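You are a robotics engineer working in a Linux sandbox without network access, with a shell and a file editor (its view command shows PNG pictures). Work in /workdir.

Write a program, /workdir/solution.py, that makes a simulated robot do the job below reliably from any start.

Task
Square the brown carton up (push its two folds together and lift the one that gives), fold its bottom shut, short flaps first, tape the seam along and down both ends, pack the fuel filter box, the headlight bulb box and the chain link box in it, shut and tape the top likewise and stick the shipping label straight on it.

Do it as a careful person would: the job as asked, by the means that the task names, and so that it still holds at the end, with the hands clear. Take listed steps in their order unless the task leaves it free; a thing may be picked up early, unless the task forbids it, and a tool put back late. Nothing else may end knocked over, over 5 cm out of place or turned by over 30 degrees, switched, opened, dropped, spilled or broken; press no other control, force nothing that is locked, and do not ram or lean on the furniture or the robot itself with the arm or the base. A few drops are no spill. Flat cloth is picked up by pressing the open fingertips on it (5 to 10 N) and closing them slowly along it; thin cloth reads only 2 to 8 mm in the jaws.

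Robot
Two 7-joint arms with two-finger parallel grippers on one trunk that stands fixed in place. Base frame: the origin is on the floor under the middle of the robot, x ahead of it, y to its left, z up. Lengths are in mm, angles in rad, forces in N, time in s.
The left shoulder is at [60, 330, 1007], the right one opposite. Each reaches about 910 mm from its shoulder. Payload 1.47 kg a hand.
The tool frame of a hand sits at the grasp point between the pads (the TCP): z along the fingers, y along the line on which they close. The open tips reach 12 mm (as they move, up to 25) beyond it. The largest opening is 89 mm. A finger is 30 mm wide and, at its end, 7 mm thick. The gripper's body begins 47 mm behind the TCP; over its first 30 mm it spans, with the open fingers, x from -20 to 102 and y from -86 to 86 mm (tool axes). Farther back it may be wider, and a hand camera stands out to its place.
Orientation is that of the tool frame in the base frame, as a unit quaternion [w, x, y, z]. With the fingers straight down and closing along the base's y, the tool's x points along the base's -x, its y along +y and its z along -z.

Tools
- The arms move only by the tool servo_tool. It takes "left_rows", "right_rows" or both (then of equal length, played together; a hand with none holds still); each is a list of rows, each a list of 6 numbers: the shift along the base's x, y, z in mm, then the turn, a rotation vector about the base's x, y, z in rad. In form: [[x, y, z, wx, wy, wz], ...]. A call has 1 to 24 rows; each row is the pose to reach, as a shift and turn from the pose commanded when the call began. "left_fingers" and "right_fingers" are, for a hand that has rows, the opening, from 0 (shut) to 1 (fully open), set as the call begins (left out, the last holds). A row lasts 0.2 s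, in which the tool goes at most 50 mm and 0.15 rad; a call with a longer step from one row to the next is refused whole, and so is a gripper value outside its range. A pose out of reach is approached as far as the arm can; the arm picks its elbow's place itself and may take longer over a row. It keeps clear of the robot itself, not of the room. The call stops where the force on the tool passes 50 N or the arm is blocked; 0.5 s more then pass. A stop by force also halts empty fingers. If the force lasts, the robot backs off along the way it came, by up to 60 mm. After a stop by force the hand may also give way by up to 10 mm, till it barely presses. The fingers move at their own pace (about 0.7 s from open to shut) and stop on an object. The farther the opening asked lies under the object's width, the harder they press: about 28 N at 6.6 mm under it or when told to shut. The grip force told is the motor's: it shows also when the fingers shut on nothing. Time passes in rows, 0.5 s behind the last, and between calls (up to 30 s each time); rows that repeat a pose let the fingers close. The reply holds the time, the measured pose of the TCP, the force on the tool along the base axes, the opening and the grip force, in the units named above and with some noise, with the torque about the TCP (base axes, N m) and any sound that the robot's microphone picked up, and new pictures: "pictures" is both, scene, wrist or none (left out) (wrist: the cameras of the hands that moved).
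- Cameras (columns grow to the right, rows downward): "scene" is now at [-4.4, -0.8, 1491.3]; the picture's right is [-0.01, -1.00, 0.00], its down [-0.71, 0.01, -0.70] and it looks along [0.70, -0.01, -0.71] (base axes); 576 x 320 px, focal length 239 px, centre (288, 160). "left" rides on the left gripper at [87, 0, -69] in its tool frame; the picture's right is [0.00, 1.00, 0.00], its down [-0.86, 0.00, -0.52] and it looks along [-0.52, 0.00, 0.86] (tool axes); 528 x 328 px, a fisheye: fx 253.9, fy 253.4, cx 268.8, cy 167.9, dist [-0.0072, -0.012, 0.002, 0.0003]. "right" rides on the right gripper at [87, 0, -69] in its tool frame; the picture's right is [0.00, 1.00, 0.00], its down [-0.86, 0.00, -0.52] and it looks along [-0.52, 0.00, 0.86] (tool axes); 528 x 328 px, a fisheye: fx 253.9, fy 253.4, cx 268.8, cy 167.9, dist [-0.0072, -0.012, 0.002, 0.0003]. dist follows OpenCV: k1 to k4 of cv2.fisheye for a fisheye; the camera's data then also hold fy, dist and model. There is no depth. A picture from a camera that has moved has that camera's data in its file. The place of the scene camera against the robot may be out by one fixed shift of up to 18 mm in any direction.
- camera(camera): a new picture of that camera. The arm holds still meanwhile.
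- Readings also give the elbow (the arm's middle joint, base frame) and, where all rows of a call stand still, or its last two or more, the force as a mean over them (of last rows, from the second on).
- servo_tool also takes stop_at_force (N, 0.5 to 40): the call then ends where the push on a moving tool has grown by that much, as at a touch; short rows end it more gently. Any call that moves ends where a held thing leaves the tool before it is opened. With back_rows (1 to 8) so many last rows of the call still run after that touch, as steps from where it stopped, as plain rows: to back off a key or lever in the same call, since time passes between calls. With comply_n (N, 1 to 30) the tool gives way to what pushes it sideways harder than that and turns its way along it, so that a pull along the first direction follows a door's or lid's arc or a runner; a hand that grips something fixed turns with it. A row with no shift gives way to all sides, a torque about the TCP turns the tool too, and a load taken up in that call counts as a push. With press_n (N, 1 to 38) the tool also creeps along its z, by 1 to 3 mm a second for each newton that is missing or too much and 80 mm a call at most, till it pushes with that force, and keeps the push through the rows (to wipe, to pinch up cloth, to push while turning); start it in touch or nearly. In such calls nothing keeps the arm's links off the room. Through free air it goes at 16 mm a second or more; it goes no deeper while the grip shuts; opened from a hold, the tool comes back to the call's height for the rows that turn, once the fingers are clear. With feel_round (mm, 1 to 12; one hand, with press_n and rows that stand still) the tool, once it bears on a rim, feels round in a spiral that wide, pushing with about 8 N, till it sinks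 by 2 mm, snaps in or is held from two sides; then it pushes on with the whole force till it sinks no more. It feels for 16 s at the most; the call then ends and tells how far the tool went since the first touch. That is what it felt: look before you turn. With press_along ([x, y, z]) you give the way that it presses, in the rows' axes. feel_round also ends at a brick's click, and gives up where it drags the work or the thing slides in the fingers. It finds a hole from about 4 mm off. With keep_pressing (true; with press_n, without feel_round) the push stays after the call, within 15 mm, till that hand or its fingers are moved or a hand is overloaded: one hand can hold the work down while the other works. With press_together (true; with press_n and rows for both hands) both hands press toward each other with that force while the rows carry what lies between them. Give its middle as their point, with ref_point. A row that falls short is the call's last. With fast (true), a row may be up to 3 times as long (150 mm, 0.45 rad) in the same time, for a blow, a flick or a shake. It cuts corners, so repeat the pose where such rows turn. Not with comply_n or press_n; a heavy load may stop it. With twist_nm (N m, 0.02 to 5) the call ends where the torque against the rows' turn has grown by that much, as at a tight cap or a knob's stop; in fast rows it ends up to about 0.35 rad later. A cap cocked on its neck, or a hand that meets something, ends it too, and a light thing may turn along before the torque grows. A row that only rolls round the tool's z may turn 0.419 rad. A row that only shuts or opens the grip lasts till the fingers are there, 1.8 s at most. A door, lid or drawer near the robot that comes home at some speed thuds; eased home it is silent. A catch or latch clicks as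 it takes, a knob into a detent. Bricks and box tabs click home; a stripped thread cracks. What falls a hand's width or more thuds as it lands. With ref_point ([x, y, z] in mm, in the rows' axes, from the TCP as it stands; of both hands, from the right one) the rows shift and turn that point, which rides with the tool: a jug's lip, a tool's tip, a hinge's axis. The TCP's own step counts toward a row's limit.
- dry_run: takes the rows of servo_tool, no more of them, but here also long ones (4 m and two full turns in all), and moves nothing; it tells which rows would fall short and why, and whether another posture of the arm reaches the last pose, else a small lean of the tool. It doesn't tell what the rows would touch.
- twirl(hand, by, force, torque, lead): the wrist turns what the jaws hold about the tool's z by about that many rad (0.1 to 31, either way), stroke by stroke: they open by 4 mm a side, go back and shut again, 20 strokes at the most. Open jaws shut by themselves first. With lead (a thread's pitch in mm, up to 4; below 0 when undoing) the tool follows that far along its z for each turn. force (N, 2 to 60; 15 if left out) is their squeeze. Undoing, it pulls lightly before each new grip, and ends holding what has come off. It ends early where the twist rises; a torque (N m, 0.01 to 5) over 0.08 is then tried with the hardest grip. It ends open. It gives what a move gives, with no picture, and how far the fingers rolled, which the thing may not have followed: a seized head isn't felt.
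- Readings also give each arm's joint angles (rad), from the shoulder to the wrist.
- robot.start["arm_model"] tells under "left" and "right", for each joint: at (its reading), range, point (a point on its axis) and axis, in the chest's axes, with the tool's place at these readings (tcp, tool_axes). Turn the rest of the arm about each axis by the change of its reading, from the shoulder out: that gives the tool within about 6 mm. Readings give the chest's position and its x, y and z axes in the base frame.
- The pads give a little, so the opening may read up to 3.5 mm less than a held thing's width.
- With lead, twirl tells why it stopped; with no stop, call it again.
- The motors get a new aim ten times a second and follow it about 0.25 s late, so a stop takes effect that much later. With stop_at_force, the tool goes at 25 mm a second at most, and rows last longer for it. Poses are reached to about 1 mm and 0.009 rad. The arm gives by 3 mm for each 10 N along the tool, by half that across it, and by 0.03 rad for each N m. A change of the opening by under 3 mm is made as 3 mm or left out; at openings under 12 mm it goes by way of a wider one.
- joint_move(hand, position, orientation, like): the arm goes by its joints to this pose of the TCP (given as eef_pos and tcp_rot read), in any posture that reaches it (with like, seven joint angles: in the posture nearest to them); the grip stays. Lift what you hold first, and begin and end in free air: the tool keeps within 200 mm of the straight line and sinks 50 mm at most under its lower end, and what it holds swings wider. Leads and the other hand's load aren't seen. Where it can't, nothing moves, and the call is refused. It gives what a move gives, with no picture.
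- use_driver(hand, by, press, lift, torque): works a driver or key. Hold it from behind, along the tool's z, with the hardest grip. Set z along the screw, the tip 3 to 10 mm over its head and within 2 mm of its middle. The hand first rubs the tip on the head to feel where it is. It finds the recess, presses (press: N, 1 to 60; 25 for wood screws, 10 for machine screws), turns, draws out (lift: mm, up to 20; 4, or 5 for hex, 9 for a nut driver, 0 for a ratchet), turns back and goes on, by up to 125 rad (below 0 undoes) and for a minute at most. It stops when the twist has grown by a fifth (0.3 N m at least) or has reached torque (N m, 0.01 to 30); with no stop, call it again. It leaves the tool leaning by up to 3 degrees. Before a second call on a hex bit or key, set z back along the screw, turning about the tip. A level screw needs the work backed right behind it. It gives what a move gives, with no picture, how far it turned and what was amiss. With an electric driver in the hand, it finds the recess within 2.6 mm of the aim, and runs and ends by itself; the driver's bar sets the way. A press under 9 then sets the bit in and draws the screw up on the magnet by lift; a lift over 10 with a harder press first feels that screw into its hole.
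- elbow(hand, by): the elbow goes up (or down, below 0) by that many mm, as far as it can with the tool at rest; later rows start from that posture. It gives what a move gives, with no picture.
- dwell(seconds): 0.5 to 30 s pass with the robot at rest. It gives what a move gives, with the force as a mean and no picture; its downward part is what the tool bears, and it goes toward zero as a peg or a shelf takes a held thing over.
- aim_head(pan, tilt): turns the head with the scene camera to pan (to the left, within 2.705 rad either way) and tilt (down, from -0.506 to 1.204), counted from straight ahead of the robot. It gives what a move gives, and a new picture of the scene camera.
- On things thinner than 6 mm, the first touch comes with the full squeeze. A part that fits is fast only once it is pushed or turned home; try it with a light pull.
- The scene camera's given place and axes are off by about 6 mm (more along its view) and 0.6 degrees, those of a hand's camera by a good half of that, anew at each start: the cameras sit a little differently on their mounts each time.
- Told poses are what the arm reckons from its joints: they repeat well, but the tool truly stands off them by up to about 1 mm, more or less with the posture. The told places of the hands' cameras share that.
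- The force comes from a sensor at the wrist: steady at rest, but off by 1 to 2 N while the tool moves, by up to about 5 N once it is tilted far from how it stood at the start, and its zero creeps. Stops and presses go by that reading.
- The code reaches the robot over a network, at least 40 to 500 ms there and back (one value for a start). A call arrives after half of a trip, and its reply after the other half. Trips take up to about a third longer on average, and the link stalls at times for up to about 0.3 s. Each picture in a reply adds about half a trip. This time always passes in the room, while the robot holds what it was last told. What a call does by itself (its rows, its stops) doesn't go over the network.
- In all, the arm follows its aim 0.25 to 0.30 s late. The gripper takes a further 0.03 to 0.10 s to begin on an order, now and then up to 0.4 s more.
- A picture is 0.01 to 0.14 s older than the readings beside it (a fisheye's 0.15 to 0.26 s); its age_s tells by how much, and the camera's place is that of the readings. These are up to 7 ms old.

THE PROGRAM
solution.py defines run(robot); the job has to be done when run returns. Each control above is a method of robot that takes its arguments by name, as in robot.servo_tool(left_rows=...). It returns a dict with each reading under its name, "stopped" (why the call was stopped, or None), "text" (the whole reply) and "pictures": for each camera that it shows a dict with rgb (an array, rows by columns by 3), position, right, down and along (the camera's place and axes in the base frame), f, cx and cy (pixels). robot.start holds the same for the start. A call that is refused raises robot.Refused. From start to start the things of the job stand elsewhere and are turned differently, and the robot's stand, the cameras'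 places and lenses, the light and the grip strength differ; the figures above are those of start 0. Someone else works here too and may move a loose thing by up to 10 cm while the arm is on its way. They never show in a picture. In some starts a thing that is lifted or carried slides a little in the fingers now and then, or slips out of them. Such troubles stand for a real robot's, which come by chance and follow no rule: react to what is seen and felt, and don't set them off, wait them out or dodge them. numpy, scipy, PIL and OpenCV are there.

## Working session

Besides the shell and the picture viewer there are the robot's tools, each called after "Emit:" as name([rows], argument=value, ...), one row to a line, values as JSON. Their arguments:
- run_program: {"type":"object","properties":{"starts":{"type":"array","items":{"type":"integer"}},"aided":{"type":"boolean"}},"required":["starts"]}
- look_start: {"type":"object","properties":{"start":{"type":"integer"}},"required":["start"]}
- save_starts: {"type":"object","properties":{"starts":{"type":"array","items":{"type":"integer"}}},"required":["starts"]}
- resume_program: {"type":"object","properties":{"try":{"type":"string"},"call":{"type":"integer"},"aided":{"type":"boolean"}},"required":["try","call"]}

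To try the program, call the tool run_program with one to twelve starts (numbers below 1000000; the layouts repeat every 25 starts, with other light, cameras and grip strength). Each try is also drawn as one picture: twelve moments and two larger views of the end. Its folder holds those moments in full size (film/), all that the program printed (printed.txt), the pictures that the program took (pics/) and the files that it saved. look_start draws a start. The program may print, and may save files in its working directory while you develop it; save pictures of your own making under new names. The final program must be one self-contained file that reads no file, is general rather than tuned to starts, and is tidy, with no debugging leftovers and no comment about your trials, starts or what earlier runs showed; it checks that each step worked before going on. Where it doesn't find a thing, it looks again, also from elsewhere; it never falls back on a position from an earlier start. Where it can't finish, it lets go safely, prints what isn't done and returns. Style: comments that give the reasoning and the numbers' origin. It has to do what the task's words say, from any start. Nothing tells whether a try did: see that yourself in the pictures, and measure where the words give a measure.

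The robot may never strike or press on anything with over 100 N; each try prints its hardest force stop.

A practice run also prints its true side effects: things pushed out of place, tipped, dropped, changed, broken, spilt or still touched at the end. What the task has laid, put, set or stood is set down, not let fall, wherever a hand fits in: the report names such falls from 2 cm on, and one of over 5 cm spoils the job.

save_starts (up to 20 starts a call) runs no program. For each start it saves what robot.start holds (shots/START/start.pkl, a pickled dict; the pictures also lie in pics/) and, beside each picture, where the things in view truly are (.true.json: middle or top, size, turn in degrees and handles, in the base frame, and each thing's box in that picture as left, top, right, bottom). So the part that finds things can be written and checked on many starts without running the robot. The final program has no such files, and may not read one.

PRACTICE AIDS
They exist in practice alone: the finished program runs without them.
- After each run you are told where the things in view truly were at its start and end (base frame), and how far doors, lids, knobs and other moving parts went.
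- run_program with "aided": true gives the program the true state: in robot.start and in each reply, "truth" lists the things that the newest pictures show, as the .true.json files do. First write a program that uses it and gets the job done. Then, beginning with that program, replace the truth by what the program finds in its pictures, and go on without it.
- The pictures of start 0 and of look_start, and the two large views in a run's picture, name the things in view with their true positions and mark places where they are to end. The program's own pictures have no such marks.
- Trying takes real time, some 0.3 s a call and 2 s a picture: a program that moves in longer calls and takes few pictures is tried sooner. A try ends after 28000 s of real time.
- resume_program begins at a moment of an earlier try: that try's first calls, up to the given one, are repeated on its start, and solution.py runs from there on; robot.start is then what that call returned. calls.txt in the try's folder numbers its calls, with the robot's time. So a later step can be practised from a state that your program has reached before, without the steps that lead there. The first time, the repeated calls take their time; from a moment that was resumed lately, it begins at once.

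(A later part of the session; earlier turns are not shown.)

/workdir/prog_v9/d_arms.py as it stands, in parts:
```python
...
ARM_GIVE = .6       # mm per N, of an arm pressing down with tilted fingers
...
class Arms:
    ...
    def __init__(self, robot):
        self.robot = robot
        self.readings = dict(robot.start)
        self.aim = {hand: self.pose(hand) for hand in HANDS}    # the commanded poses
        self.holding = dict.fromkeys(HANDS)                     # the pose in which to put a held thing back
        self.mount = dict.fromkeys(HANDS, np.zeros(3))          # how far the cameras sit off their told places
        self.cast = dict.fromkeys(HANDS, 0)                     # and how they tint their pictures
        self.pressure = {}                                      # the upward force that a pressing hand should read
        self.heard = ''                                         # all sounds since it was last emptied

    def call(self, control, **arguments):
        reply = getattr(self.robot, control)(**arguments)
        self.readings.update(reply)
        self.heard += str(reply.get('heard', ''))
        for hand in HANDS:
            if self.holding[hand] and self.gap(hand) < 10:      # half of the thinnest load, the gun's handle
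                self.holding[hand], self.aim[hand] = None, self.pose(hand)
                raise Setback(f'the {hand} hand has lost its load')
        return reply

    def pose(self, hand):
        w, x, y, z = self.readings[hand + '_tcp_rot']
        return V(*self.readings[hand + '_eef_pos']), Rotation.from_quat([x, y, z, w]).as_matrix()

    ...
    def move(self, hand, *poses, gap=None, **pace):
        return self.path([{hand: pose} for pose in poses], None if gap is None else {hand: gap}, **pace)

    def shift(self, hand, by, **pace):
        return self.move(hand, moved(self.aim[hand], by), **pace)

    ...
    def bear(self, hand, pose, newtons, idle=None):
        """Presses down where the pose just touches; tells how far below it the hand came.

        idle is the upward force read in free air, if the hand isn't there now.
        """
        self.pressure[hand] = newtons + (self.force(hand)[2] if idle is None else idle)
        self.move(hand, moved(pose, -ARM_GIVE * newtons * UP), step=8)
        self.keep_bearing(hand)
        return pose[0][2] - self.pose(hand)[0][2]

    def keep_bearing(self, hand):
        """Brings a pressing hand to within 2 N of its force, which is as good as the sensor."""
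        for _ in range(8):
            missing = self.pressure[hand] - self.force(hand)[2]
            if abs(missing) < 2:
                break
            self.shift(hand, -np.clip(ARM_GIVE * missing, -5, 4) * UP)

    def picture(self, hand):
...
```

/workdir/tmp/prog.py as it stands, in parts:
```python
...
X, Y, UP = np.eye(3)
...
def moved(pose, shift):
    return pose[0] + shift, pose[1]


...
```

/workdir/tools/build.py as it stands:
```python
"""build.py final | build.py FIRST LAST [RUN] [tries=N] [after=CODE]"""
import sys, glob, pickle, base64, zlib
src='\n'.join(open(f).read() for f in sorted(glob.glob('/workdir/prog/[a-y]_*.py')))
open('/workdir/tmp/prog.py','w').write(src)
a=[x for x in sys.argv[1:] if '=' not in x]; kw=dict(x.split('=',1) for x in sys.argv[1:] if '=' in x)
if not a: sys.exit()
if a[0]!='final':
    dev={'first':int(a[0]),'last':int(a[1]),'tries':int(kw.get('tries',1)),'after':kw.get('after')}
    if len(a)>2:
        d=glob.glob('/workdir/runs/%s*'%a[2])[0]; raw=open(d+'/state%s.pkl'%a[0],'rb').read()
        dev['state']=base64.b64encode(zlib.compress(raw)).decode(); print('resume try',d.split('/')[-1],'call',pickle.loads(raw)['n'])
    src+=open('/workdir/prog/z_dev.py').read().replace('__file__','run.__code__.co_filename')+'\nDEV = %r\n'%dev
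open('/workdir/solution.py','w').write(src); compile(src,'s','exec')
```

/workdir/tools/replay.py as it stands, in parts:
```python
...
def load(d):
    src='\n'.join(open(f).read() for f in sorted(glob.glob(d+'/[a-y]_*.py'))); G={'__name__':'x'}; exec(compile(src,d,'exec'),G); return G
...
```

```bash
cd /workdir && cmp solution.py final_v9.py && echo same; grep -v '^\.' runs/076_start102/log.txt | cut -c1-220 | head -40; echo ...; grep "# off" runs/075_start152/log.txt runs/076_start102/log.txt | cut -c1-220; ls tmp/*.txt
```

```text
same
== END before 12 call 410
 415 dev:0   l[F -2,1,6] R[471,-450,824|F -0.3,-0.3,0.5|g0] bbf90 btf86 fbf90 ftf84 lbf90 ltf89 lw90 rtf89 C 585,-181,850 y-91 t90  touch
 416 dev:0   l[F -2,1,6] R[470,-451,836|F -0.3,-0.3,0.5|g0]   
 418 keep_bearing:938   L[510,-105,928|F -2.4,1.6,8.6|g48] !short 20 q 0.7,0.3,-0.1,1.9,1.2,0.7,-1.8 bbf90 btf88 fbf90 ftf87 lbf90 ltf90 lw90 rtf90 C 585,-181,850 y-91 t90  
 419 keep_bearing:938   L[510,-106,927|F -3.6,2.3,11.9|g49] !short 23 q 0.7,0.3,-0.1,1.9,1.2,0.7,-1.8 bbf90 btf90 fbf90 ftf89 lbf90 ltf90 lw90 rtf90 C 585,-181,850 y-91 t90  
 420 keep_bearing:938   L[510,-106,926|F -4.3,3.0,14.3|g49] !short 24 q 0.7,0.3,-0.1,1.9,1.2,0.7,-1.8   
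# off [ 510.  -105.5  926.3] [ 4.  -0.8 23.9] [-4.3  3.  14.3] [-1.1 -0.5 -0. ]
 421 dev:0   l[F -3,1,6] R[470,-450,824|F -0.2,-0.2,0.4|g0] bbf90 btf86 fbf90 ftf84 lbf90 ltf90 lw90 rtf89 C 585,-181,850 y-91 t90  touch
 422 dev:0   l[F -3,1,6] R[470,-451,836|F -0.4,0.1,0.1|g0]   
 424 keep_bearing:938   L[511,-106,928|F -2.7,1.2,8.4|g49] !short 30 q 0.7,0.3,-0.1,1.9,1.2,0.7,-1.8 bbf90 btf88 fbf90 ftf87 lbf90 ltf90 lw90 rtf90 C 585,-181,850 y-91 t90  
 425 keep_bearing:938   L[512,-105,927|F -3.5,2.2,11.4|g49] !short 33 q 0.7,0.3,-0.1,1.9,1.2,0.7,-1.8 bbf90 btf90 fbf90 ftf88 lbf90 ltf90 lw90 rtf90 C 585,-181,850 y-91 t90  
 426 keep_bearing:938   L[512,-106,926|F -4.6,3.0,14.2|g49] !short 35 q 0.7,0.3,-0.1,1.9,1.2,0.7,-1.8 bbf90 btf90 fbf90 ftf89 lbf90 ltf90 lw90 rtf90 C 585,-181,850 y-91 t90  
# off [ 511.8 -105.5  926.3] [ 5.8 -0.8 34.2] [-4.6  3.  14.2] [-1.6 -0.6 -0.2]
 427 dev:0   l[F -3,2,6] R[470,-450,824|F -0.4,-0.2,0.6|g0] bbf90 btf86 fbf90 ftf84 lbf90 ltf90 lw90 rtf89 C 585,-181,850 y-91 t90  touch
 428 dev:0   l[F -3,1,6] R[470,-450,836|F -0.4,-0.2,0.3|g0]   
 430 keep_bearing:938   L[513,-106,928|F -2.8,1.7,8.2|g49] !short 40 q 0.7,0.3,-0.1,1.9,1.2,0.7,-1.8 bbf90 btf89 fbf90 ftf86 lbf90 ltf90 lw90 rtf90 C 585,-181,850 y-91 t90  
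 431 keep_bearing:938   L[513,-106,926|F -3.4,2.4,11.6|g49] !short 43 q 0.7,0.3,-0.1,1.9,1.2,0.7,-1.8 bbf90 btf90 fbf90 ftf88 lbf90 ltf90 lw90 rtf90 C 585,-181,850 y-91 t90  
 432 keep_bearing:938   L[513,-106,926|F -4.4,3.4,14.2|g49] !short 45 q 0.7,0.4,-0.1,1.9,1.2,0.7,-1.8   
# off [ 513.4 -105.9  926.1] [ 7.4 -1.2 44.2] [-4.4  3.4 14.2] [-2.2 -0.7 -0.4]
 # match tape gun 0.90 466.3,-610.1 9.5 moved -0.0,0.1
 439 pick_gun:1440   l[F -4,3,14] R[501,-604,893|F -0.5,0.1,0.4|g60] bbf90 btf90 fbf90 ftf88 lbf90 ltf90 lw90 rtf90 C 585,-182,850 y-91 t90  
 440 reach_down:1083   l[F -4,3,14] R[501,-604,832|F -0.4,-0.1,0.5|g60]   
 # match tape gun 0.86 466.5,-610.9 10.0 moved 0.1,-0.7
 443 take:1094 grip  l[F -4,3,14] R[500,-605,833|F 0.0,0.1,0.5|g22]   
 444 carry_gun:1523   l[F -4,3,14] R[512,-576,1001|F -0.3,0.0,-3.7|g22] bbf90 btf90 fbf90 ftf88 lbf90 ltf90 lw90 rbf90 C 585,-182,850 y-91 t90 fu 510,-132,830 y89 t0 ch 510,-132,866 y-90 t0  
 445 carry_gun:1523   l[F -4,3,14] R[525,-536,1006|F -0.1,-0.4,-4.0|g22]   
# seat Seat(slide=2, tilt=44) 0.3s
 450 carry_gun:1523   l[F -3,2,14] R[531,-387,1006|F -0.3,-0.1,-3.6|g22] bbf90 btf90 fbf90 ftf88 lbf90 ltf90 lw90 rtf90 C 585,-182,850 y-91 t90 fu 510,-132,830 y89 t0 ch 510,-132,866 y-90 t0  
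# seat Seat(slide=3, tilt=45) 0.4s
 453 carry_gun:1523   l[F -3,3,14] R[501,-382,1042|F -0.5,-0.1,-3.7|g22] bbf90 btf90 fbf90 ftf88 lbf90 ltf90 lw90 rtf90 C 585,-182,850 y-91 t90 fu 510,-132,830 y89 t0 ch 510,-133,866 y-90 t0  
# seat Seat(slide=4, tilt=45) 0.3s
 456 roll_to:1553   l[F -3,2,14] R[501,-353,1043|F 0.0,-0.4,-3.7|g22]   
 457 roll_to:1553   l[F -3,2,14] R[502,-350,1043|F 0.1,-1.2,-3.4|g22]   
 458 roll_to:1553   l[F -3,2,14] R[501,-348,1043|F -0.2,-2.8,-3.5|g22]   
 459 roll_to:1553   l[F -3,2,14] R[502,-346,1044|F -0.5,-3.7,-3.6|g22]   
 460 roll_to:1553   l[F -3,2,14] R[502,-344,1043|F -0.3,-4.6,-3.8|g22]  heard rip 
 461 roll_to:1553   l[F -3,2,13] R[502,-344,1053|F -0.5,-4.6,-3.5|g22]  heard snap, rip 
 462 roll_to:1553   l[F -3,2,14] R[502,-343,1065|F -0.5,-4.9,-4.2|g22]  heard rip 
 463 roll_to:1553   l[F -3,2,14] R[501,-342,1077|F -0.2,-5.5,-4.3|g22]   
 464 roll_to:1553   l[F -3,2,14] R[502,-343,1088|F -0.4,-5.3,-4.2|g22]  heard rip 
...
runs/075_start152/log.txt:# off1 [ 502.5 -105.3 1004.7] [ 3.4 -1.3 16.5] [-2.1  0.7  5.8]
runs/075_start152/log.txt:# off2 [ 504.2 -104.9 1000.1] [ 5.1 -0.9 22.9] [-1.5  1.1 13.9] [-1.4 -1.1  0.1]
runs/075_start152/log.txt:# off1 [ 504.7 -104.8 1004.9] [ 5.6 -0.8 27.7] [-2.3  1.   5.9]
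runs/075_start152/log.txt:# off2 [ 505.8 -104.9  999.9] [ 6.7 -0.9 35. ] [-2.3  1.5 15.2] [-2.1 -1.5  0.1]
runs/075_start152/log.txt:# off1 [ 506.5 -104.7 1004.6] [ 7.4 -0.7 39.7] [-2.2  0.8  5.8]
runs/075_start152/log.txt:# off2 [ 508.2 -104.4 1000. ] [ 9.1 -0.4 47.4] [-3.1  1.9 15. ] [-2.9 -1.8  0.1]
runs/075_start152/log.txt:# off1 [ 508.8 -104.5 1004.5] [ 9.7 -0.5 51.9] [-2.3  0.8  6. ]
runs/075_start152/log.txt:# off2 [ 510.3 -104.2 1000. ] [11.2 -0.2 59.5] [-2.6  2.  15.6] [-3.6 -2.1  0.1]
runs/076_start102/log.txt:# off [ 510.  -105.5  926.3] [ 4.  -0.8 23.9] [-4.3  3.  14.3] [-1.1 -0.5 -0. ]
runs/076_start102/log.txt:# off [ 511.8 -105.5  926.3] [ 5.8 -0.8 34.2] [-4.6  3.  14.2] [-1.6 -0.6 -0.2]
runs/076_start102/log.txt:# off [ 513.4 -105.9  926.1] [ 7.4 -1.2 44.2] [-4.4  3.4 14.2] [-2.2 -0.7 -0.4]
runs/076_start102/log.txt:# off cut
tmp/after177.txt
tmp/o0.txt
tmp/o1.txt
tmp/o2.txt
tmp/o3.txt
tmp/r.txt
```

```bash
cd /workdir && cat -n prog/f_job.py | sed -n 1,39p && cat -n prog/f_job.py | sed -n 80,206p
```

```text
     1	# ================================================================ the job
     2	
     3	TRIES = 6       # for each step
     4	HOLD_DOWN = 15  # N on the shut flaps: twice what the roller presses with, so the carton neither slides nor tips
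     5	
     6	
     7	class Job(Handling):
     8	    def __init__(self, robot):
     9	        super().__init__(robot)
    10	        self.bench = None           # where the carton is worked on
    11	        self.gun_home = None        # where the tape gun belongs, until it is seen there again
    12	        self.seat = None            # how it sits in the right jaws
    13	        self.label_skew = None      # how the label lies in the left jaws, while it does
    14	
    15	    def steps(self):
    16	        return [('find the things', self.survey),
    17	                ('square the carton up', self.square),
    18	                ('stand it bottom up', self.stand_up),
    19	                ('fold the bottom shut', self.shut, BOTTOM_OPEN, BOTTOM_SHUT),
    20	                ('tape the bottom', self.tape, BOTTOM_TAPED),
    21	                ('lay the tape gun aside', self.tidy_gun),
    22	                ('lay the carton on its side', self.quarter_turn, BOTTOM_TAPED, ON_SIDE),
    23	                ('stand it on its bottom', self.quarter_turn, ON_SIDE, TOP_OPEN),
    24	                *((f'pack the {name}', self.pack, name) for name in BOXES),
    25	                ('fold the top shut', self.shut, TOP_OPEN, TOP_SHUT),
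    26	                ('tape the top', self.tape, TOP_TAPED),
    27	                ('stick the label on', self.stick_label),
    28	                ('press the label down', self.press_label),
    29	                ('leave the tape gun in its place', self.tidy_gun)]
    30	
    31	    # ------------------------------------------------------------ squaring up
    32	
    33	    def room_to_square(self, flat):
    34	        stages = [feeling_poses(flat), *(squaring_poses(flat, angle, 0) for angle in (0, 25, 45, 65, 85)),
    35	                  clamp_poses(squared_place(flat).at(z=LYING), flat.yaw, 0, WIDE)]
    36	        feet = [flat.at(-30, y) for y in (-FOLD - 25, FOLD + 25)]       # both hands have to feel the table
    37	        return self.find_room(flat, footprint(flat, RIM, FOLD + 5), stages, feet)
    38	
    39	    def room_to_swing(self, flat, end, angle):
    80	            if norm(target.p - flat.p) > 5:
    81	                self.drag_flat(flat, target)
    82	            elif angle:
    83	                self.swing_flat(flat, end, angle)
    84	            else:
    85	                return flat
    86	            self.shift(RIGHT, 40 * UP, step=15)
    87	        raise Setback('the flat carton does not follow the fingers')
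    88	
    89	    def feel_table(self, flat):
    90	        """Sets both hands down beside the folds; tells by how much each finds the table above its reckoned height."""
    91	        above = {hand: moved(pose, 20 * UP) for hand, pose in feeling_poses(flat).items()}
    92	        self.travel(above, self.over(), {LEFT: 0, RIGHT: 0})
    93	        level = {}
    94	        for hand in HANDS:
    95	            self.shift(hand, -30 * UP, step=2, touch=2)
    96	            level[hand] = hand_points(self.pose(hand), 0)[:, 2].min() - TABLE
    97	            if abs(level[hand]) > 3:
    98	                raise Setback('a finger did not come down beside the carton')
    99	        self.confirm(LEFT, FLAT, flat, 15)
   100	        return level
   101	
   102	    def square(self):
   103	        """Pushes the two folds together and lifts the one that gives, the right one, till the carton is a tube."""
   104	        self.stance = None
   105	        flat = self.lay_out()
   106	        level = self.feel_table(flat)       # the creases have to be met to a millimetre
   107	
   108	        def poses(angle, squeeze):
   109	            return {hand: moved(pose, level[hand] * UP) for hand, pose in squaring_poses(flat, angle, squeeze).items()}
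   110	        self.path([poses(0, -APART), poses(0, -APART / 2)], step=6)
   111	        self.grip(RIGHT, 25)
   112	        idle = self.force(RIGHT)
   113	        # The arms give way: 22 mm of squeeze make the 15 to 20 N under which the fold starts to rise.
   114	        self.path([poses(0, 22)], step=4)
   115	        self.path([poses(angle, 22) for angle in (5, 8, 12, 18, 25)], step=3)
   116	        if norm(self.force(RIGHT) - idle) < 4:
   117	            raise Setback('the fold did not rise with the fingers')
   118	        self.path([poses(angle, np.interp(angle, [25, 60], [22, 5])) for angle in range(30, 86, 5)], step=8)
   119	        # The left hand has to leave now, so the right one presses down till friction alone holds the carton.
   120	        self.path([poses(88, 10)], step=4)
   121	        self.move(LEFT, *(moved(self.aim[LEFT], flat.vector(0, y, z)) for y, z in ((12, 0), (110, 170))))
   122	        # Creases that are held for 5 s spring back by 45 degrees, so the walls are bent to 135, as far as they go.
   123	        self.move(RIGHT, *(poses(a, np.interp(a, [95, 120], [10, 4]))[RIGHT] for a in range(95, 136, 10)), step=8)
   124	        self.wait(5)
   125	        self.move(RIGHT, *(poses(angle, 4)[RIGHT] for angle in (125, 115, 105, 95, 90)), step=8)
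   126	        self.shift(RIGHT, flat.vector(0, -10, 40), step=8)
   127	        self.carton, self.stance = squared_place(flat), TUBE
   128	        self.measure(TUBE)
   129	        del self.places[FLAT]
   130	
   131	    # ------------------------------------------------------------ turning the carton
   132	
   133	    def find_bench(self):
   134	        """Where the carton can be turned, folded, packed and taped: at best midway in both arms' ranges.
   135	
   136	        The farthest reaches are those of turning, of packing the right slot and of folding the far flap.
   137	        """
   138	        wish = Place(V(500, -180, TABLE), 0)
   139	        stages = [clamp_poses(wish.at(z=LID + HIGH_GRIP), 0, LEAST_LEAN, WIDE),
   140	                  {LEFT: slot_pose(wish, BOXES['headlight bulb box'], SLOTS[1], FLOOR + 100)},
   141	                  {LEFT: far_flap_pose(wish.raised(RIM), 0, 15)}]
   142	        swept = np.vstack([footprint(wish.shifted(-20), 110, HALF_L + 10), footprint(wish, 35, 165)])  # carton, gun
   143	        room = self.find_room(wish, swept, stages, [wish.at(-LYING - 5.5)],
   144	                              toll=lambda place: 6 * abs(pinch_skew(self.places[LABEL], place)))
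   145	        if not room:
   146	            raise Setback('there is no room to stand the carton')
   147	        return room
   148	
   149	    def stand_up(self):
   150	        self.bench, needed = self.find_bench()
   151	        self.clear_away(needed)
   152	        self.quarter_turn(TUBE, BOTTOM_OPEN)
   153	
   154	    def descend(self, poses):
   155	        """Lowers both hands beside the carton, gently, in case it has been moved."""
   156	        if self.path([poses], touch=6):
   157	            raise Setback('a hand met something on its way down beside the carton')
   158	
   159	    def quarter_turn(self, before, after):
   160	        """Lifts the carton between both hands, tips its near side up and sets it on the bench."""
   161	        self.measure(before, after)
   162	        if self.stance is after:
   163	            return
   164	        grip = HIGH_GRIP if after is TOP_OPEN else 0
   165	        high = 200                      # the corners swing 147 mm wide, and have to pass over the boxes
   166	
   167	        def poses(place, height, lean, half):
   168	            return clamp_poses(place.at(*height * UP + Ry(lean - last) @ UP * grip), place.yaw, lean, half)
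   169	        # The right hand leans back at first and forward at last, as evenly as the things under its camera allow.
   170	        for last in range(40, LEAST_LEAN - 1, -5):
   171	            lowest = poses(self.bench, after.middle, last, WIDE)[RIGHT]
   172	            if clearance(hand_points(lowest, 0), self.blocks(self.places)) > 12:
   173	                break
   174	        first = last - 96               # the carton lags by 6 degrees
   175	        over = TABLE + before.top + 50
   176	        self.travel(poses(self.carton, before.top + 15, -20, WIDE + 10), over, {LEFT: 0, RIGHT: 0})
   177	        self.descend(poses(self.carton, before.middle, -20, WIDE))
   178	        self.path([poses(self.carton, before.middle, first, WIDE)], step=25)
   179	        idle = self.force(LEFT)
   180	        self.path([poses(self.carton, before.middle, first, TIGHT)], step=5)
   181	        self.path([poses(self.carton, high, first, TIGHT),
   182	                   *(poses(self.bench, high, lean, TIGHT) for lean in range(first, last + 1, 16)),
   183	                   poses(self.bench, after.middle + 12, last, TIGHT)], step=18, turn=.1)
   184	        if norm(self.force(LEFT) - idle) > 4:       # it has come along
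   185	            self.carton, self.stance = self.bench, after
   186	        self.path([poses(self.bench, after.middle, last, TIGHT)], step=3)
   187	        self.path([poses(self.bench, after.middle, last, WIDE)], step=6)
   188	        for hand in HANDS:
   189	            self.rest(hand)
   190	        self.measure(after)
   191	
   192	    # ------------------------------------------------------------ folding
   193	
   194	    def shut(self, before, after):
   195	        """Folds the carton's upper four flaps; the left hand then holds them.
   196	
   197	        A flap takes 4 N and the carton weighs 1 N, so every push is balanced by the other hand or comes from above.
   198	        Flaps spring half way back, so each is held until the next one covers it.
   199	        """
   200	        if not self.hold:
   201	            self.measure(before)
   202	            for fold in (self.fold_short_flaps, self.fold_far_flap, self.fold_near_flap):
   203	                fold(self.carton.raised(before.middle))
   204	            self.stance, self.hold = after, 'seam'
   205	        self.measure(after)
   206	
```

```bash
cd /workdir && cat > tools/giveway.py <<'E'
"""For every stop of the right hand while the left one presses: how the left force and pose changed, by kind of stop."""
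import glob,pickle,numpy as np,collections
out=collections.defaultdict(list)
for f in sorted(glob.glob('/workdir/runs/0[5-7]*/recs.pkl')):
    if f.split('/')[-2][:3]<'056': continue
    try: recs=pickle.load(open(f,'rb'))
    except Exception: continue
    for a,b in zip(recs,recs[1:]):
        A,B=a[2],b[2]
        st=B.get('stopped') or ('out of reach' in B.get('text','') and 'out of reach')
        names=[c.split(':')[0] for c in b[1]]
        if st and A['left_force'][2]>10 and not {'hold_aside','release_lid','bear','keep_bearing'}&set(names):
            kind='touch' if 'as was asked' in st else st[:60]
            out[kind].append((A['left_force'][2],B['left_force'][2],*(np.array(B['left_eef_pos'])-A['left_eef_pos']),f.split('/')[-2],b[0]))
for k,v in out.items():
    print(k,len(v),np.round(np.median([x[:5] for x in v],0),1),'force after min/max',min(x[1] for x in v),max(x[1] for x in v),[x[5:] for x in v[:3]])
E
python3 tools/giveway.py; sed -n '/^def way_aside/,/^$/p' prog/c_poses.py; grep -n "def way_aside" -A14 prog/c_poses.py
```

```text
touch 130 [13.6  3.2  0.   0.1  1.4] force after min/max 0.0 9.1 [('056_start50', 234), ('056_start53', 249), ('056_start54', 236)]
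stopped in row 2 (left hand): the held thing left the tool;  1 [14.5  6.1  2.5 -0.6  5.2] force after min/max 6.1 6.1 [('056_start55', 125)]
stopped in row 8 (right hand): the held thing left the tool; 1 [15.3  5.5  1.4  0.4  4.7] force after min/max 5.5 5.5 [('056_start56', 435)]
stopped in row 7 (right hand): the held thing left the tool; 2 [13.4  3.6  0.6  0.2  3.2] force after min/max 0.6 6.5 [('056_start69', 173), ('064_start136', 522)]
stopped in row 19 (right hand): the held thing left the tool 1 [15.7  6.3  0.5  0.3  4.2] force after min/max 6.3 6.3 [('057_start59', 516)]
stopped in row 4 (right hand): the held thing left the tool; 1 [14.1  6.3  0.7 -0.3  5. ] force after min/max 6.3 6.3 [('057_start76', 432)]
stopped in row 5 (right hand): the held thing left the tool; 1 [13.7  5.7  0.7  0.3  5.1] force after min/max 5.7 5.7 [('058_start117', 142)]
stopped in row 21 (right hand): the held thing left the tool 1 [15.5  4.8  0.   0.1  1.6] force after min/max 4.8 4.8 [('058_start119', 372)]
stopped in row 6 (right hand): the held thing left the tool; 1 [14.2  5.9  0.8  0.3  4.7] force after min/max 5.9 5.9 [('058_start121', 166)]
stopped in row 20 (right hand): the held thing left the tool 1 [13.2  6.   0.9  0.1  5.6] force after min/max 6.0 6.0 [('058_start121', 231)]
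stopped in row 3 (left hand): the arm was blocked (hand on s 1 [12.8  2.8 -0.1  0.1  1.2] force after min/max 2.8 2.8 [('059_start103', 526)]
stopped in row 17 (right hand): the held thing left the tool 2 [13.6  5.8  1.3  0.3  5.7] force after min/max 5.6 6.0 [('059_start108', 166), ('061_start108', 163)]
stopped in row 16 (left hand): the held thing left the tool; 1 [12.6  3.8  1.6 -1.   4.2] force after min/max 3.8 3.8 [('059_start109', 446)]
stopped in row 9 (right hand): the held thing left the tool; 1 [15.8  5.   0.2  0.2  1.2] force after min/max 5.0 5.0 [('059_start119', 404)]
stopped in row 11 (right hand): the held thing left the tool 1 [12.6  2.  -0.3  0.   1.3] force after min/max 2.0 2.0 [('064_start121', 285)]
out of reach 10 [13.4 13.4  0.   0.   0. ] force after min/max 12.8 14.5 [('064_start135', 163), ('064_start135', 166), ('064_start136', 152)]
def way_aside(middle):
    """Poses that take the left hand off the seam and down on the near flap, 58 mm from the seam.

204:def way_aside(middle):
205-    """Poses that take the left hand off the seam and down on the near flap, 58 mm from the seam.
206-
207-    It lies down in the plane of its arm, so that the wrist bends downward, under the right forearm. Then it swings
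208-    and rolls out of the way of the right hand's camera.
209-    """
210-    point = middle.at(-58, 0, LID)
211-    azimuth = heading(point - SHOULDER[LEFT])
212-    hold = put(point, ori(azimuth + 20, 72, 50), (-EDGE, FINGER, TIP))
213-    return [*(pressing(point + V(-45, 55, 25), azimuth, tilt) for tilt in (35, 70)), moved(hold, V(-20, 15, 25)), hold]
214-
215-
216-# ---------------------------------------------------------------- packing
217-
218-# In the carton the gripper (147 mm wide round the largest box) fits only on the middle line, so the boxes go end to
```

```bash
cd /workdir && python3 - <<'E'
f='prog/d_arms.py'; s=open(f).read()
def rep(a,b):
    global s
    assert s.count(a)==1,a
    s=s.replace(a,b)
rep("""        self.pressure = {}                                      # the upward force that a pressing hand should read
""","""        self.pressure = {}                                      # a pressing hand's aim, and the force it should read
""")
rep("""        reply = getattr(self.robot, control)(**arguments)
        self.readings.update(reply)
        self.heard += str(reply.get('heard', ''))
""","""        stood = {hand: self.pose(hand) for hand in HANDS}
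        reply = getattr(self.robot, control)(**arguments)
        self.readings.update(reply)
        self.heard += str(reply.get('heard', ''))
        if reply['stopped']:        # both hands then cease to push: the still one is aimed at where it stood
            self.aim = {hand: self.pose(hand) if hand + '_rows' in arguments else stood[hand] for hand in HANDS}
""")
rep("""        self.pressure[hand] = newtons + (self.force(hand)[2] if idle is None else idle)
        self.move(hand, moved(pose, -ARM_GIVE * newtons * UP), step=8)
        self.keep_bearing(hand)
""","""        force = newtons + (self.force(hand)[2] if idle is None else idle)
        self.pressure[hand] = moved(pose, -ARM_GIVE * newtons * UP), force
        self.keep_bearing(hand)
""")
rep('''        """Brings a pressing hand to within 2 N of its force, which is as good as the sensor."""
        for _ in range(8):
            missing = self.pressure[hand] - self.force(hand)[2]
            if abs(missing) < 2:
                break
            self.shift(hand, -np.clip(ARM_GIVE * missing, -5, 4) * UP)
''','''        """Brings a pressing hand to its aim, and to within 2 N of its force, which is as good as the sensor."""
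        aim, force = self.pressure[hand]
        self.move(hand, aim, step=8)
        for _ in range(8):
            missing = force - self.force(hand)[2]
            if abs(missing) < 2:
                break
            self.shift(hand, -np.clip(ARM_GIVE * missing, -5, 4) * UP)
        self.pressure[hand] = self.aim[hand], force
''')
open(f,'w').write(s)
E
diff prog_v9/d_arms.py prog/d_arms.py; (echo 'job.pressure[LEFT]=job.aim[LEFT],job.pressure[LEFT]; log("# off0",job.pose(LEFT)[0],job.pose(LEFT)[0]-job.aim[LEFT][0],job.force(LEFT))'; cat tmp/after177.txt) > tmp/after177b.txt
python3 tools/build.py 12 11 059_start102 "after=$(cat tmp/after177b.txt)"
```

```text
27c27
<         self.pressure = {}                                      # the upward force that a pressing hand should read
---
>         self.pressure = {}                                      # a pressing hand's aim, and the force it should read
30a31
>         stood = {hand: self.pose(hand) for hand in HANDS}
33a35,36
>         if reply['stopped']:        # both hands then cease to push: the still one is aimed at where it stood
>             self.aim = {hand: self.pose(hand) if hand + '_rows' in arguments else stood[hand] for hand in HANDS}
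143,144c146,147
<         self.pressure[hand] = newtons + (self.force(hand)[2] if idle is None else idle)
<         self.move(hand, moved(pose, -ARM_GIVE * newtons * UP), step=8)
---
>         force = newtons + (self.force(hand)[2] if idle is None else idle)
>         self.pressure[hand] = moved(pose, -ARM_GIVE * newtons * UP), force
149c152,154
<         """Brings a pressing hand to within 2 N of its force, which is as good as the sensor."""
---
>         """Brings a pressing hand to its aim, and to within 2 N of its force, which is as good as the sensor."""
>         aim, force = self.pressure[hand]
>         self.move(hand, aim, step=8)
151c156
<             missing = self.pressure[hand] - self.force(hand)[2]
---
>             missing = force - self.force(hand)[2]
154a160
>         self.pressure[hand] = self.aim[hand], force
resume try 059_start102 call 410
```

Emit:
resume_program(try="059_start102", call=410, aided=true)

```text
start 102: the program ran to its end; ended at 1338 s after 211 calls; force stops 0; side effects: none; picture: runs/077_start102/film.png
truly, at the start (base frame, mm): brown carton middle [550.0, -185.0, 802.0], turned -90.0 degrees; fuel filter box middle [477.0, 179.0, 822.0], turned -147.0 degrees; brown carton inside top [508.0, -185.0, 878.0], turned -90.0 degrees; headlight bulb box middle [433.0, 63.0, 820.0], turned -59.0 degrees; chain link box middle [627.0, 164.0, 814.0], turned -51.0 degrees; shipping label middle [622.0, 40.0, 875.0], turned -90.0 degrees; brown carton left bottom flap middle [468.0, -155.0, 808.0], turned to 0.0 degrees (shut 90.0, open 0.0); brown carton front bottom flap middle [464.0, -185.0, 802.0], turned to 0.0 degrees (shut 90.0, open 0.0); brown carton left wall middle [550.0, -155.0, 808.0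], turned to 2.0 degrees (shut 90.0, open 0.0); brown carton back bottom flap middle [464.0, -335.0, 811.0], turned to 0.0 degrees (shut 90.0, open 0.0); brown carton back wall middle [550.0, -335.0, 811.0], turned to 178.0 degrees (shut 90.0, open 0.0); label stand middle [640.0, 40.0, 837.0], turned -90.0 degrees; brown carton left top flap middle [632.0, -155.0, 808.0], turned to 0.0 degrees (shut 90.0, open 0.0); brown carton front top flap middle [636.0, -185.0, 802.0], turned to 0.0 degrees (shut 90.0, open 0.0); brown carton back top flap middle [636.0, -335.0, 811.0], turned to 0.0 degrees (shut 90.0, open 0.0)
truly, at the end (base frame, mm): brown carton middle [585.0, -183.0, 850.0], turned -91.0 degrees; shipping label middle [622.0, 40.0, 875.0], turned -90.0 degrees; red tape gun middle [554.0, -579.0, 829.0], turned 9.0 degrees; brown carton right wall middle [507.0, -288.0, 850.0], turned to 90.4 degrees (shut 90.0, open 0.0); brown carton right top flap middle [508.0, -249.0, 894.0], turned to 89.7 degrees (shut 90.0, open 0.0); brown carton left wall middle [510.0, -74.0, 850.0], turned to 90.4 degrees (shut 90.0, open 0.0); label stand middle [640.0, 40.0, 837.0], turned -90.0 degrees; brown carton left top flap middle [509.0, -112.0, 894.0], turned to 89.7 degrees (shut 90.0, open 0.0); brown carton back top flap middle [470.0, -180.0, 898.0], turned to 89.9 degrees (shut 90.0, open 0.0); brown carton front top flap middle [547.0, -182.0, 898.0], turned to 89.9 degrees (shut 90.0, open 0.0); brown carton back wall middle [432.0, -179.0, 850.0], turned to 89.6 degrees (shut 90.0, open 0.0); carton leaflet middle [869.0, -560.0, 924.0], turned -90.0 degrees
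truly, parts that move: brown carton left bottom flap turns from 90 (shut) to 0 (open) degrees: 0 at the start, 0 to 89.7 on the way, 89.7 at the end; brown carton front bottom flap turns from 90 (shut) to 0 (open) degrees: 0 at the start, 0 to 90 on the way, 90 at the end; brown carton left wall turns from 90 (shut) to 0 (open) degrees: 2 at the start, 2 to 90.5 on the way, 90.4 at the end; brown carton back bottom flap turns from 90 (shut) to 0 (open) degrees: 0 at the start, 0 to 0 on the way, 0 at the end; brown carton back wall turns from 90 (shut) to 0 (open) degrees: 178 at the start, 89.5 to 178 on the way, 89.6 at the end; brown carton left top flap turns from 90 (shut) to 0 (open) degrees: 0 at the start, 0 to 90 on the way, 89.7 at the end; brown carton front top flap turns from 90 (shut) to 0 (open) degrees: 0 at the start, 0 to 90.3 on the way, 89.9 at the end; brown carton back top flap turns from 90 (shut) to 0 (open) degrees: 0 at the start, 0 to 90.3 on the way, 89.9 at the end
```

```bash
cd /workdir && grep -E "# off|!|keep_bear|hold_aside|release_lid| tape$|touch|Traceback|Error" runs/077_start102/log.txt | sed -E 's/ (bbf|btf|fbf|lbf|lw|rbf|ltf|rtf)[0-9]+//g' | cut -c1-170; cat runs/077_start102/printed.txt | tail -3
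```

```text
# off0 [ 508.3 -105.2  925.8] [ 2.3 -0.5 13.3] [-1.6  0.8 15.5]
 415 dev:0   l[F -2,1,6] R[470,-450,824|F -0.3,-0.1,0.4|g0] ftf85 C 585,-181,850 y-91 t90  touch
 418 keep_bearing:938   L[510,-106,926|F -1.6,0.8,16.8|g49] ftf90 C 585,-181,850 y-91 t90  
# off [ 509.7 -105.7  926. ] [ 3.7 -1.  13.5] [-1.6  0.8 16.8] [-0.6 -0.4  0.2]
 419 dev:0   l[F -3,1,6] R[470,-450,824|F -0.4,-0.1,0.3|g0] ftf85 C 585,-181,850 y-91 t90  touch
 422 keep_bearing:938   L[510,-106,926|F -0.6,0.4,16.3|g49] ftf90 C 585,-181,850 y-91 t90  
# off [ 509.9 -105.8  926. ] [ 3.9 -1.1 13.5] [-0.6  0.4 16.3] [-0.7 -0.5  0.4]
 423 dev:0   l[F -3,2,6] R[470,-450,824|F -0.4,-0.2,0.6|g0] ftf85 C 585,-181,850 y-91 t90  touch
 426 keep_bearing:938   L[510,-106,926|F 0.3,-0.4,16.1|g49] ftf90 C 585,-181,850 y-91 t90  
# off [ 510.1 -105.9  926. ] [ 4.1 -1.2 13.5] [ 0.3 -0.4 16.1] [-0.9 -0.6  0.1]
 438 keep_bearing:938   L[509,-106,926|F -1.1,0.2,15.9|g49]   
# off cut
 486 lower:1110   R[499,-604,832|F -0.5,-0.4,-2.7|g22]   touch
 508 keep_bearing:938   L[509,-106,926|F -0.5,1.5,18.2|g49]   
 509 keep_bearing:943   L[509,-106,926|F 1.5,-1.4,15.5|g49]   
 546 hold_aside:1487   L[506,-96,946|F -0.1,0.2,0.5|g48]   !STOP stopped in row 3 (left hand): the held thing left the tool; the commanded pose is now the measured one
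 547 hold_aside:1487   L[506,-95,949|F -0.2,0.0,0.4|g48]   
 548 hold_aside:1488   L[446,-94,948|F 0.0,0.4,0.5|g48]   
 549 hold_aside:1490   L[410,-161,949|F -0.2,0.1,0.9|g0]   
 552 hold_aside:1492   L[430,-176,936|F -0.1,-0.3,0.9|g0]   
 553 keep_bearing:938   L[430,-176,919|F -2.1,1.6,7.2|g0]   
 554 keep_bearing:943   L[430,-176,919|F -3.5,3.0,12.3|g0]   
 555 keep_bearing:943   L[430,-176,918|F -4.0,3.4,14.3|g0]   
 601 lower:1110   R[496,-605,832|F -0.2,-0.7,-2.1|g22]   touch
 607 release_lid:1499   L[403,-124,957|F 0.4,0.1,0.3|g0]   
0.81 0.74 tape
0.67 0.67 tape
```

```bash
cd /workdir && rm -rf prog_v10 && cp -r prog prog_v10 && python3 tools/build.py final && python3 tools/lint.py; cp solution.py final_v10.py; diff final_v9.py solution.py; awk 'length>120' solution.py | wc -l; grep -nE "open\(|truth|pickle|DEV" solution.py; tail -5 runs/077_start102/log.txt | cut -c1-200
```

```text
unused ['run', '_']
undefined ['why'] []
long [] 1727 lines
811c811
<         self.pressure = {}                                      # the upward force that a pressing hand should read
---
>         self.pressure = {}                                      # a pressing hand's aim, and the force it should read
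814a815
>         stood = {hand: self.pose(hand) for hand in HANDS}
817a819,820
>         if reply['stopped']:        # both hands then cease to push: the still one is aimed at where it stood
>             self.aim = {hand: self.pose(hand) if hand + '_rows' in arguments else stood[hand] for hand in HANDS}
927,928c930,931
<         self.pressure[hand] = newtons + (self.force(hand)[2] if idle is None else idle)
<         self.move(hand, moved(pose, -ARM_GIVE * newtons * UP), step=8)
---
>         force = newtons + (self.force(hand)[2] if idle is None else idle)
>         self.pressure[hand] = moved(pose, -ARM_GIVE * newtons * UP), force
933c936,938
<         """Brings a pressing hand to within 2 N of its force, which is as good as the sensor."""
---
>         """Brings a pressing hand to its aim, and to within 2 N of its force, which is as good as the sensor."""
>         aim, force = self.pressure[hand]
>         self.move(hand, aim, step=8)
935c940
<             missing = self.pressure[hand] - self.force(hand)[2]
---
>             missing = force - self.force(hand)[2]
938a944
>         self.pressure[hand] = self.aim[hand], force
0
. 617 check_tape:1606 trav  L[458,136,1008|F 0.5,0.2,0.3|g89]   
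. 618 check_tape:1606 wait    
. 619 check_tape:1606 pict  L[459,135,1008|F 0.5,0.1,0.3|g89]   
0.67 0.67 tape
0.21 0.21 0.16 0.24 0.43 0.59 0.67  620 dev:0     
```

Emit:
run_program(starts=[185,187,188,189,190,191,192,193,194,195,196,202])

```text
start 185: the program ran to its end; ended at 1125 s after 617 calls; force stops 0; side effects: none; picture: runs/078_start185/film.png
truly, at the start (base frame, mm): brown carton middle [540.0, -297.0, 802.0], turned -102.0 degrees; fuel filter box middle [639.0, 143.0, 822.0], turned 117.0 degrees; brown carton inside top [499.0, -289.0, 878.0], turned -102.0 degrees; headlight bulb box middle [484.0, -97.0, 820.0], turned 54.0 degrees; chain link box middle [575.0, -62.0, 814.0], turned 76.0 degrees; shipping label middle [668.0, -39.0, 875.0], turned -87.0 degrees; label stand middle [686.0, -38.0, 837.0], turned -87.0 degrees; brown carton left bottom flap middle [466.0, -251.0, 808.0], turned to 0.0 degrees (shut 90.0, open 0.0); brown carton front bottom flap middle [456.0, -280.0, 802.0], turned to 0.0 degrees (shut 90.0, open 0.0); brown carton back bottom flap middle [425.0, -426.0, 811.0], turned to 0.0 degrees (shut 90.0, open 0.0); brown carton left wall middle [547.0, -268.0, 808.0], turned to 2.0 degrees (shut 90.0, open 0.0); brown carton back wall middle [510.0, -444.0, 811.0], turned to 178.0 degrees (shut 90.0, open 0.0); brown carton left top flap middle [627.0, -285.0, 808.0], turned to 0.0 degrees (shut 90.0, open 0.0); brown carton front top flap middle [625.0, -315.0, 802.0], turned to 0.0 degrees (shut 90.0, open 0.0); brown carton back top flap middle [594.0, -462.0, 811.0], turned to 0.0 degrees (shut 90.0, open 0.0)
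truly, at the end (base frame, mm): brown carton middle [582.0, -242.0, 850.0], turned -91.0 degrees; shipping label middle [535.0, -241.0, 900.0], turned 180.0 degrees; red tape gun middle [621.0, -677.0, 829.0], turned -2.0 degrees; label stand middle [686.0, -38.0, 837.0], turned -87.0 degrees; brown carton left wall middle [506.0, -132.0, 850.0], turned to 91.2 degrees (shut 90.0, open 0.0); brown carton left top flap middle [505.0, -171.0, 894.0], turned to 89.7 degrees (shut 90.0, open 0.0); brown carton back top flap middle [467.0, -237.0, 898.0], turned to 89.9 degrees (shut 90.0, open 0.0); brown carton front top flap middle [544.0, -241.0, 898.0], turned to 90.0 degrees (shut 90.0, open 0.0); brown carton right wall middle [504.0, -346.0, 850.0], turned to 91.2 degrees (shut 90.0, open 0.0); brown carton right top flap middle [505.0, -308.0, 894.0], turned to 89.7 degrees (shut 90.0, open 0.0); brown carton back wall middle [428.0, -237.0, 850.0], turned to 88.8 degrees (shut 90.0, open 0.0)
truly, parts that move: brown carton left bottom flap turns from 90 (shut) to 0 (open) degrees: 0 at the start, 0 to 90.4 on the way, 89.7 at the end; brown carton front bottom flap turns from 90 (shut) to 0 (open) degrees: 0 at the start, 0 to 90.3 on the way, 90 at the end; brown carton back bottom flap turns from 90 (shut) to 0 (open) degrees: 0 at the start, 0 to 90.3 on the way, 90 at the end; brown carton left wall turns from 90 (shut) to 0 (open) degrees: 2 at the start, 2 to 135 on the way, 91.2 at the end; brown carton back wall turns from 90 (shut) to 0 (open) degrees: 178 at the start, 45 to 178 on the way, 88.8 at the end; brown carton left top flap turns from 90 (shut) to 0 (open) degrees: 0 at the start, 0 to 90 on the way, 89.7 at the end; brown carton front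 top flap turns from 90 (shut) to 0 (open) degrees: 0 at the start, -1.4 to 90.3 on the way, 90 at the end; brown carton back top flap turns from 90 (shut) to 0 (open) degrees: 0 at the start, -1.5 to 90.3 on the way, 89.9 at the end
The carton is packed, taped and labelled.

start 187: the program ran to its end; ended at 1190 s after 634 calls; force stops 0; side effects: none; picture: runs/078_start187/film.png
truly, at the start (base frame, mm): brown carton middle [569.0, -268.0, 802.0], turned -80.0 degrees; fuel filter box middle [548.0, -57.0, 822.0], turned 26.0 degrees; brown carton inside top [528.0, -275.0, 878.0], turned -80.0 degrees; headlight bulb box middle [676.0, 88.0, 820.0], turned 35.0 degrees; chain link box middle [480.0, 210.0, 814.0], turned 16.0 degrees; shipping label middle [669.0, -40.0, 875.0], turned -98.0 degrees; brown carton left bottom flap middle [483.0, -252.0, 808.0], turned to 0.0 degrees (shut 90.0, open 0.0); brown carton front bottom flap middle [484.0, -283.0, 802.0], turned to 0.0 degrees (shut 90.0, open 0.0); brown carton left wall middle [564.0, -238.0, 808.0], turned to 2.0 degrees (shut 90.0, open 0.0); brown carton back bottom flap middle [510.0, -430.0, 811.0], turned to 0.0 degrees (shut 90.0, open 0.0); brown carton left top flap middle [645.0, -224.0, 808.0], turned to 0.0 degrees (shut 90.0, open 0.0); brown carton back wall middle [595.0, -415.0, 811.0], turned to 178.0 degrees (shut 90.0, open 0.0); brown carton front top flap middle [654.0, -253.0, 802.0], turned to 0.0 degrees (shut 90.0, open 0.0); brown carton back top flap middle [680.0, -400.0, 811.0], turned to 0.0 degrees (shut 90.0, open 0.0); label stand middle [687.0, -43.0, 837.0], turned -98.0 degrees
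truly, at the end (base frame, mm): brown carton middle [586.0, -212.0, 850.0], turned -91.0 degrees; shipping label middle [542.0, -210.0, 900.0], turned 178.0 degrees; red tape gun middle [597.0, -614.0, 829.0], turned 20.0 degrees; brown carton left wall middle [511.0, -103.0, 850.0], turned to 90.1 degrees (shut 90.0, open 0.0); brown carton left top flap middle [511.0, -141.0, 894.0], turned to 89.7 degrees (shut 90.0, open 0.0); label stand middle [687.0, -43.0, 837.0], turned -98.0 degrees; brown carton left bottom flap middle [511.0, -141.0, 805.0], turned to 89.7 degrees (shut 90.0, open 0.0); brown carton front top flap middle [548.0, -211.0, 898.0], turned to 90.0 degrees (shut 90.0, open 0.0); brown carton back top flap middle [471.0, -209.0, 898.0], turned to 90.0 degrees (shut 90.0, open 0.0); brown carton back wall middle [433.0, -208.0, 850.0], turned to 89.9 degrees (shut 90.0, open 0.0); brown carton right wall middle [507.0, -317.0, 850.0], turned to 90.1 degrees (shut 90.0, open 0.0); brown carton right top flap middle [508.0, -279.0, 894.0], turned to 89.7 degrees (shut 90.0, open 0.0)
truly, parts that move: brown carton left bottom flap turns from 90 (shut) to 0 (open) degrees: 0 at the start, 0 to 90 on the way, 89.7 at the end; brown carton front bottom flap turns from 90 (shut) to 0 (open) degrees: 0 at the start, 0 to 90.3 on the way, 90 at the end; brown carton left wall turns from 90 (shut) to 0 (open) degrees: 2 at the start, 2 to 135 on the way, 90.1 at the end; brown carton back bottom flap turns from 90 (shut) to 0 (open) degrees: 0 at the start, 0 to 90.3 on the way, 90 at the end; brown carton left top flap turns from 90 (shut) to 0 (open) degrees: 0 at the start, 0 to 90 on the way, 89.7 at the end; brown carton back wall turns from 90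 (shut) to 0 (open) degrees: 178 at the start, 45 to 178 on the way, 89.9 at the end; brown carton front top flap turns from 90 (shut) to 0 (open) degrees: 0 at the start, -1.1 to 90.3 on the way, 90 at the end; brown carton back top flap turns from 90 (shut) to 0 (open) degrees: 0 at the start, -1.1 to 90.3 on the way, 90 at the end
The carton is packed, taped and labelled.

start 188: the program ran to its end; ended at 1022 s after 574 calls; force stops 0; side effects: none; picture: runs/078_start188/film.png
truly, at the start (base frame, mm): brown carton middle [550.0, -185.0, 802.0], turned -90.0 degrees; fuel filter box middle [493.0, 77.0, 822.0], turned -108.0 degrees; brown carton inside top [508.0, -185.0, 878.0], turned -90.0 degrees; headlight bulb box middle [435.0, 227.0, 820.0], turned 59.0 degrees; chain link box middle [531.0, 204.0, 814.0], turned 98.0 degrees; shipping label middle [622.0, 40.0, 875.0], turned -90.0 degrees; brown carton back bottom flap middle [464.0, -335.0, 811.0], turned to 0.0 degrees (shut 90.0, open 0.0); brown carton front bottom flap middle [464.0, -185.0, 802.0], turned to 0.0 degrees (shut 90.0, open 0.0); brown carton left bottom flap middle [468.0, -155.0, 808.0], turned to 0.0 degrees (shut 90.0, open 0.0); brown carton back wall middle [550.0, -335.0, 811.0], turned to 178.0 degrees (shut 90.0, open 0.0); brown carton left wall middle [550.0, -155.0, 808.0], turned to 2.0 degrees (shut 90.0, open 0.0); brown carton back top flap middle [636.0, -335.0, 811.0], turned to 0.0 degrees (shut 90.0, open 0.0); brown carton left top flap middle [632.0, -155.0, 808.0], turned to 0.0 degrees (shut 90.0, open 0.0); brown carton front top flap middle [636.0, -185.0, 802.0], turned to 0.0 degrees (shut 90.0, open 0.0); label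 stand middle [640.0, 40.0, 837.0], turned -90.0 degrees; red tape gun middle [559.0, -576.0, 829.0], turned 10.0 degrees
truly, at the end (base frame, mm): brown carton middle [584.0, -180.0, 850.0], turned -90.0 degrees; shipping label middle [540.0, -178.0, 900.0], turned 180.0 degrees; label stand middle [640.0, 40.0, 837.0], turned -90.0 degrees; brown carton left top flap middle [508.0, -111.0, 894.0], turned to 89.7 degrees (shut 90.0, open 0.0); brown carton left wall middle [508.0, -73.0, 850.0], turned to 89.5 degrees (shut 90.0, open 0.0); red tape gun middle [554.0, -576.0, 829.0], turned 10.0 degrees; brown carton front top flap middle [546.0, -180.0, 898.0], turned to 90.0 degrees (shut 90.0, open 0.0); brown carton back top flap middle [468.0, -180.0, 898.0], turned to 90.0 degrees (shut 90.0, open 0.0); brown carton back wall middle [430.0, -180.0, 850.0], turned to 90.5 degrees (shut 90.0, open 0.0); brown carton right wall middle [506.0, -287.0, 850.0], turned to 89.5 degrees (shut 90.0, open 0.0); brown carton right top flap middle [506.0, -249.0, 894.0], turned to 89.7 degrees (shut 90.0, open 0.0)
truly, parts that move: brown carton back bottom flap turns from 90 (shut) to 0 (open) degrees: 0 at the start, 0 to 90.3 on the way, 90 at the end; brown carton front bottom flap turns from 90 (shut) to 0 (open) degrees: 0 at the start, 0 to 90.3 on the way, 90 at the end; brown carton left bottom flap turns from 90 (shut) to 0 (open) degrees: 0 at the start, 0 to 90 on the way, 89.7 at the end; brown carton back wall turns from 90 (shut) to 0 (open) degrees: 178 at the start, 45 to 178 on the way, 90.5 at the end; brown carton left wall turns from 90 (shut) to 0 (open) degrees: 2 at the start, 2 to 135 on the way, 89.5 at the end; brown carton back top flap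 turns from 90 (shut) to 0 (open) degrees: 0 at the start, -1.1 to 90.3 on the way, 90 at the end; brown carton left top flap turns from 90 (shut) to 0 (open) degrees: 0 at the start, 0 to 90 on the way, 89.7 at the end; brown carton front top flap turns from 90 (shut) to 0 (open) degrees: 0 at the start, -1.5 to 90.3 on the way, 90 at the end
The carton is packed, taped and labelled.

start 189: the program ran to its end; ended at 1198 s after 675 calls; force stops 0; side effects: none; picture: runs/078_start189/film.png
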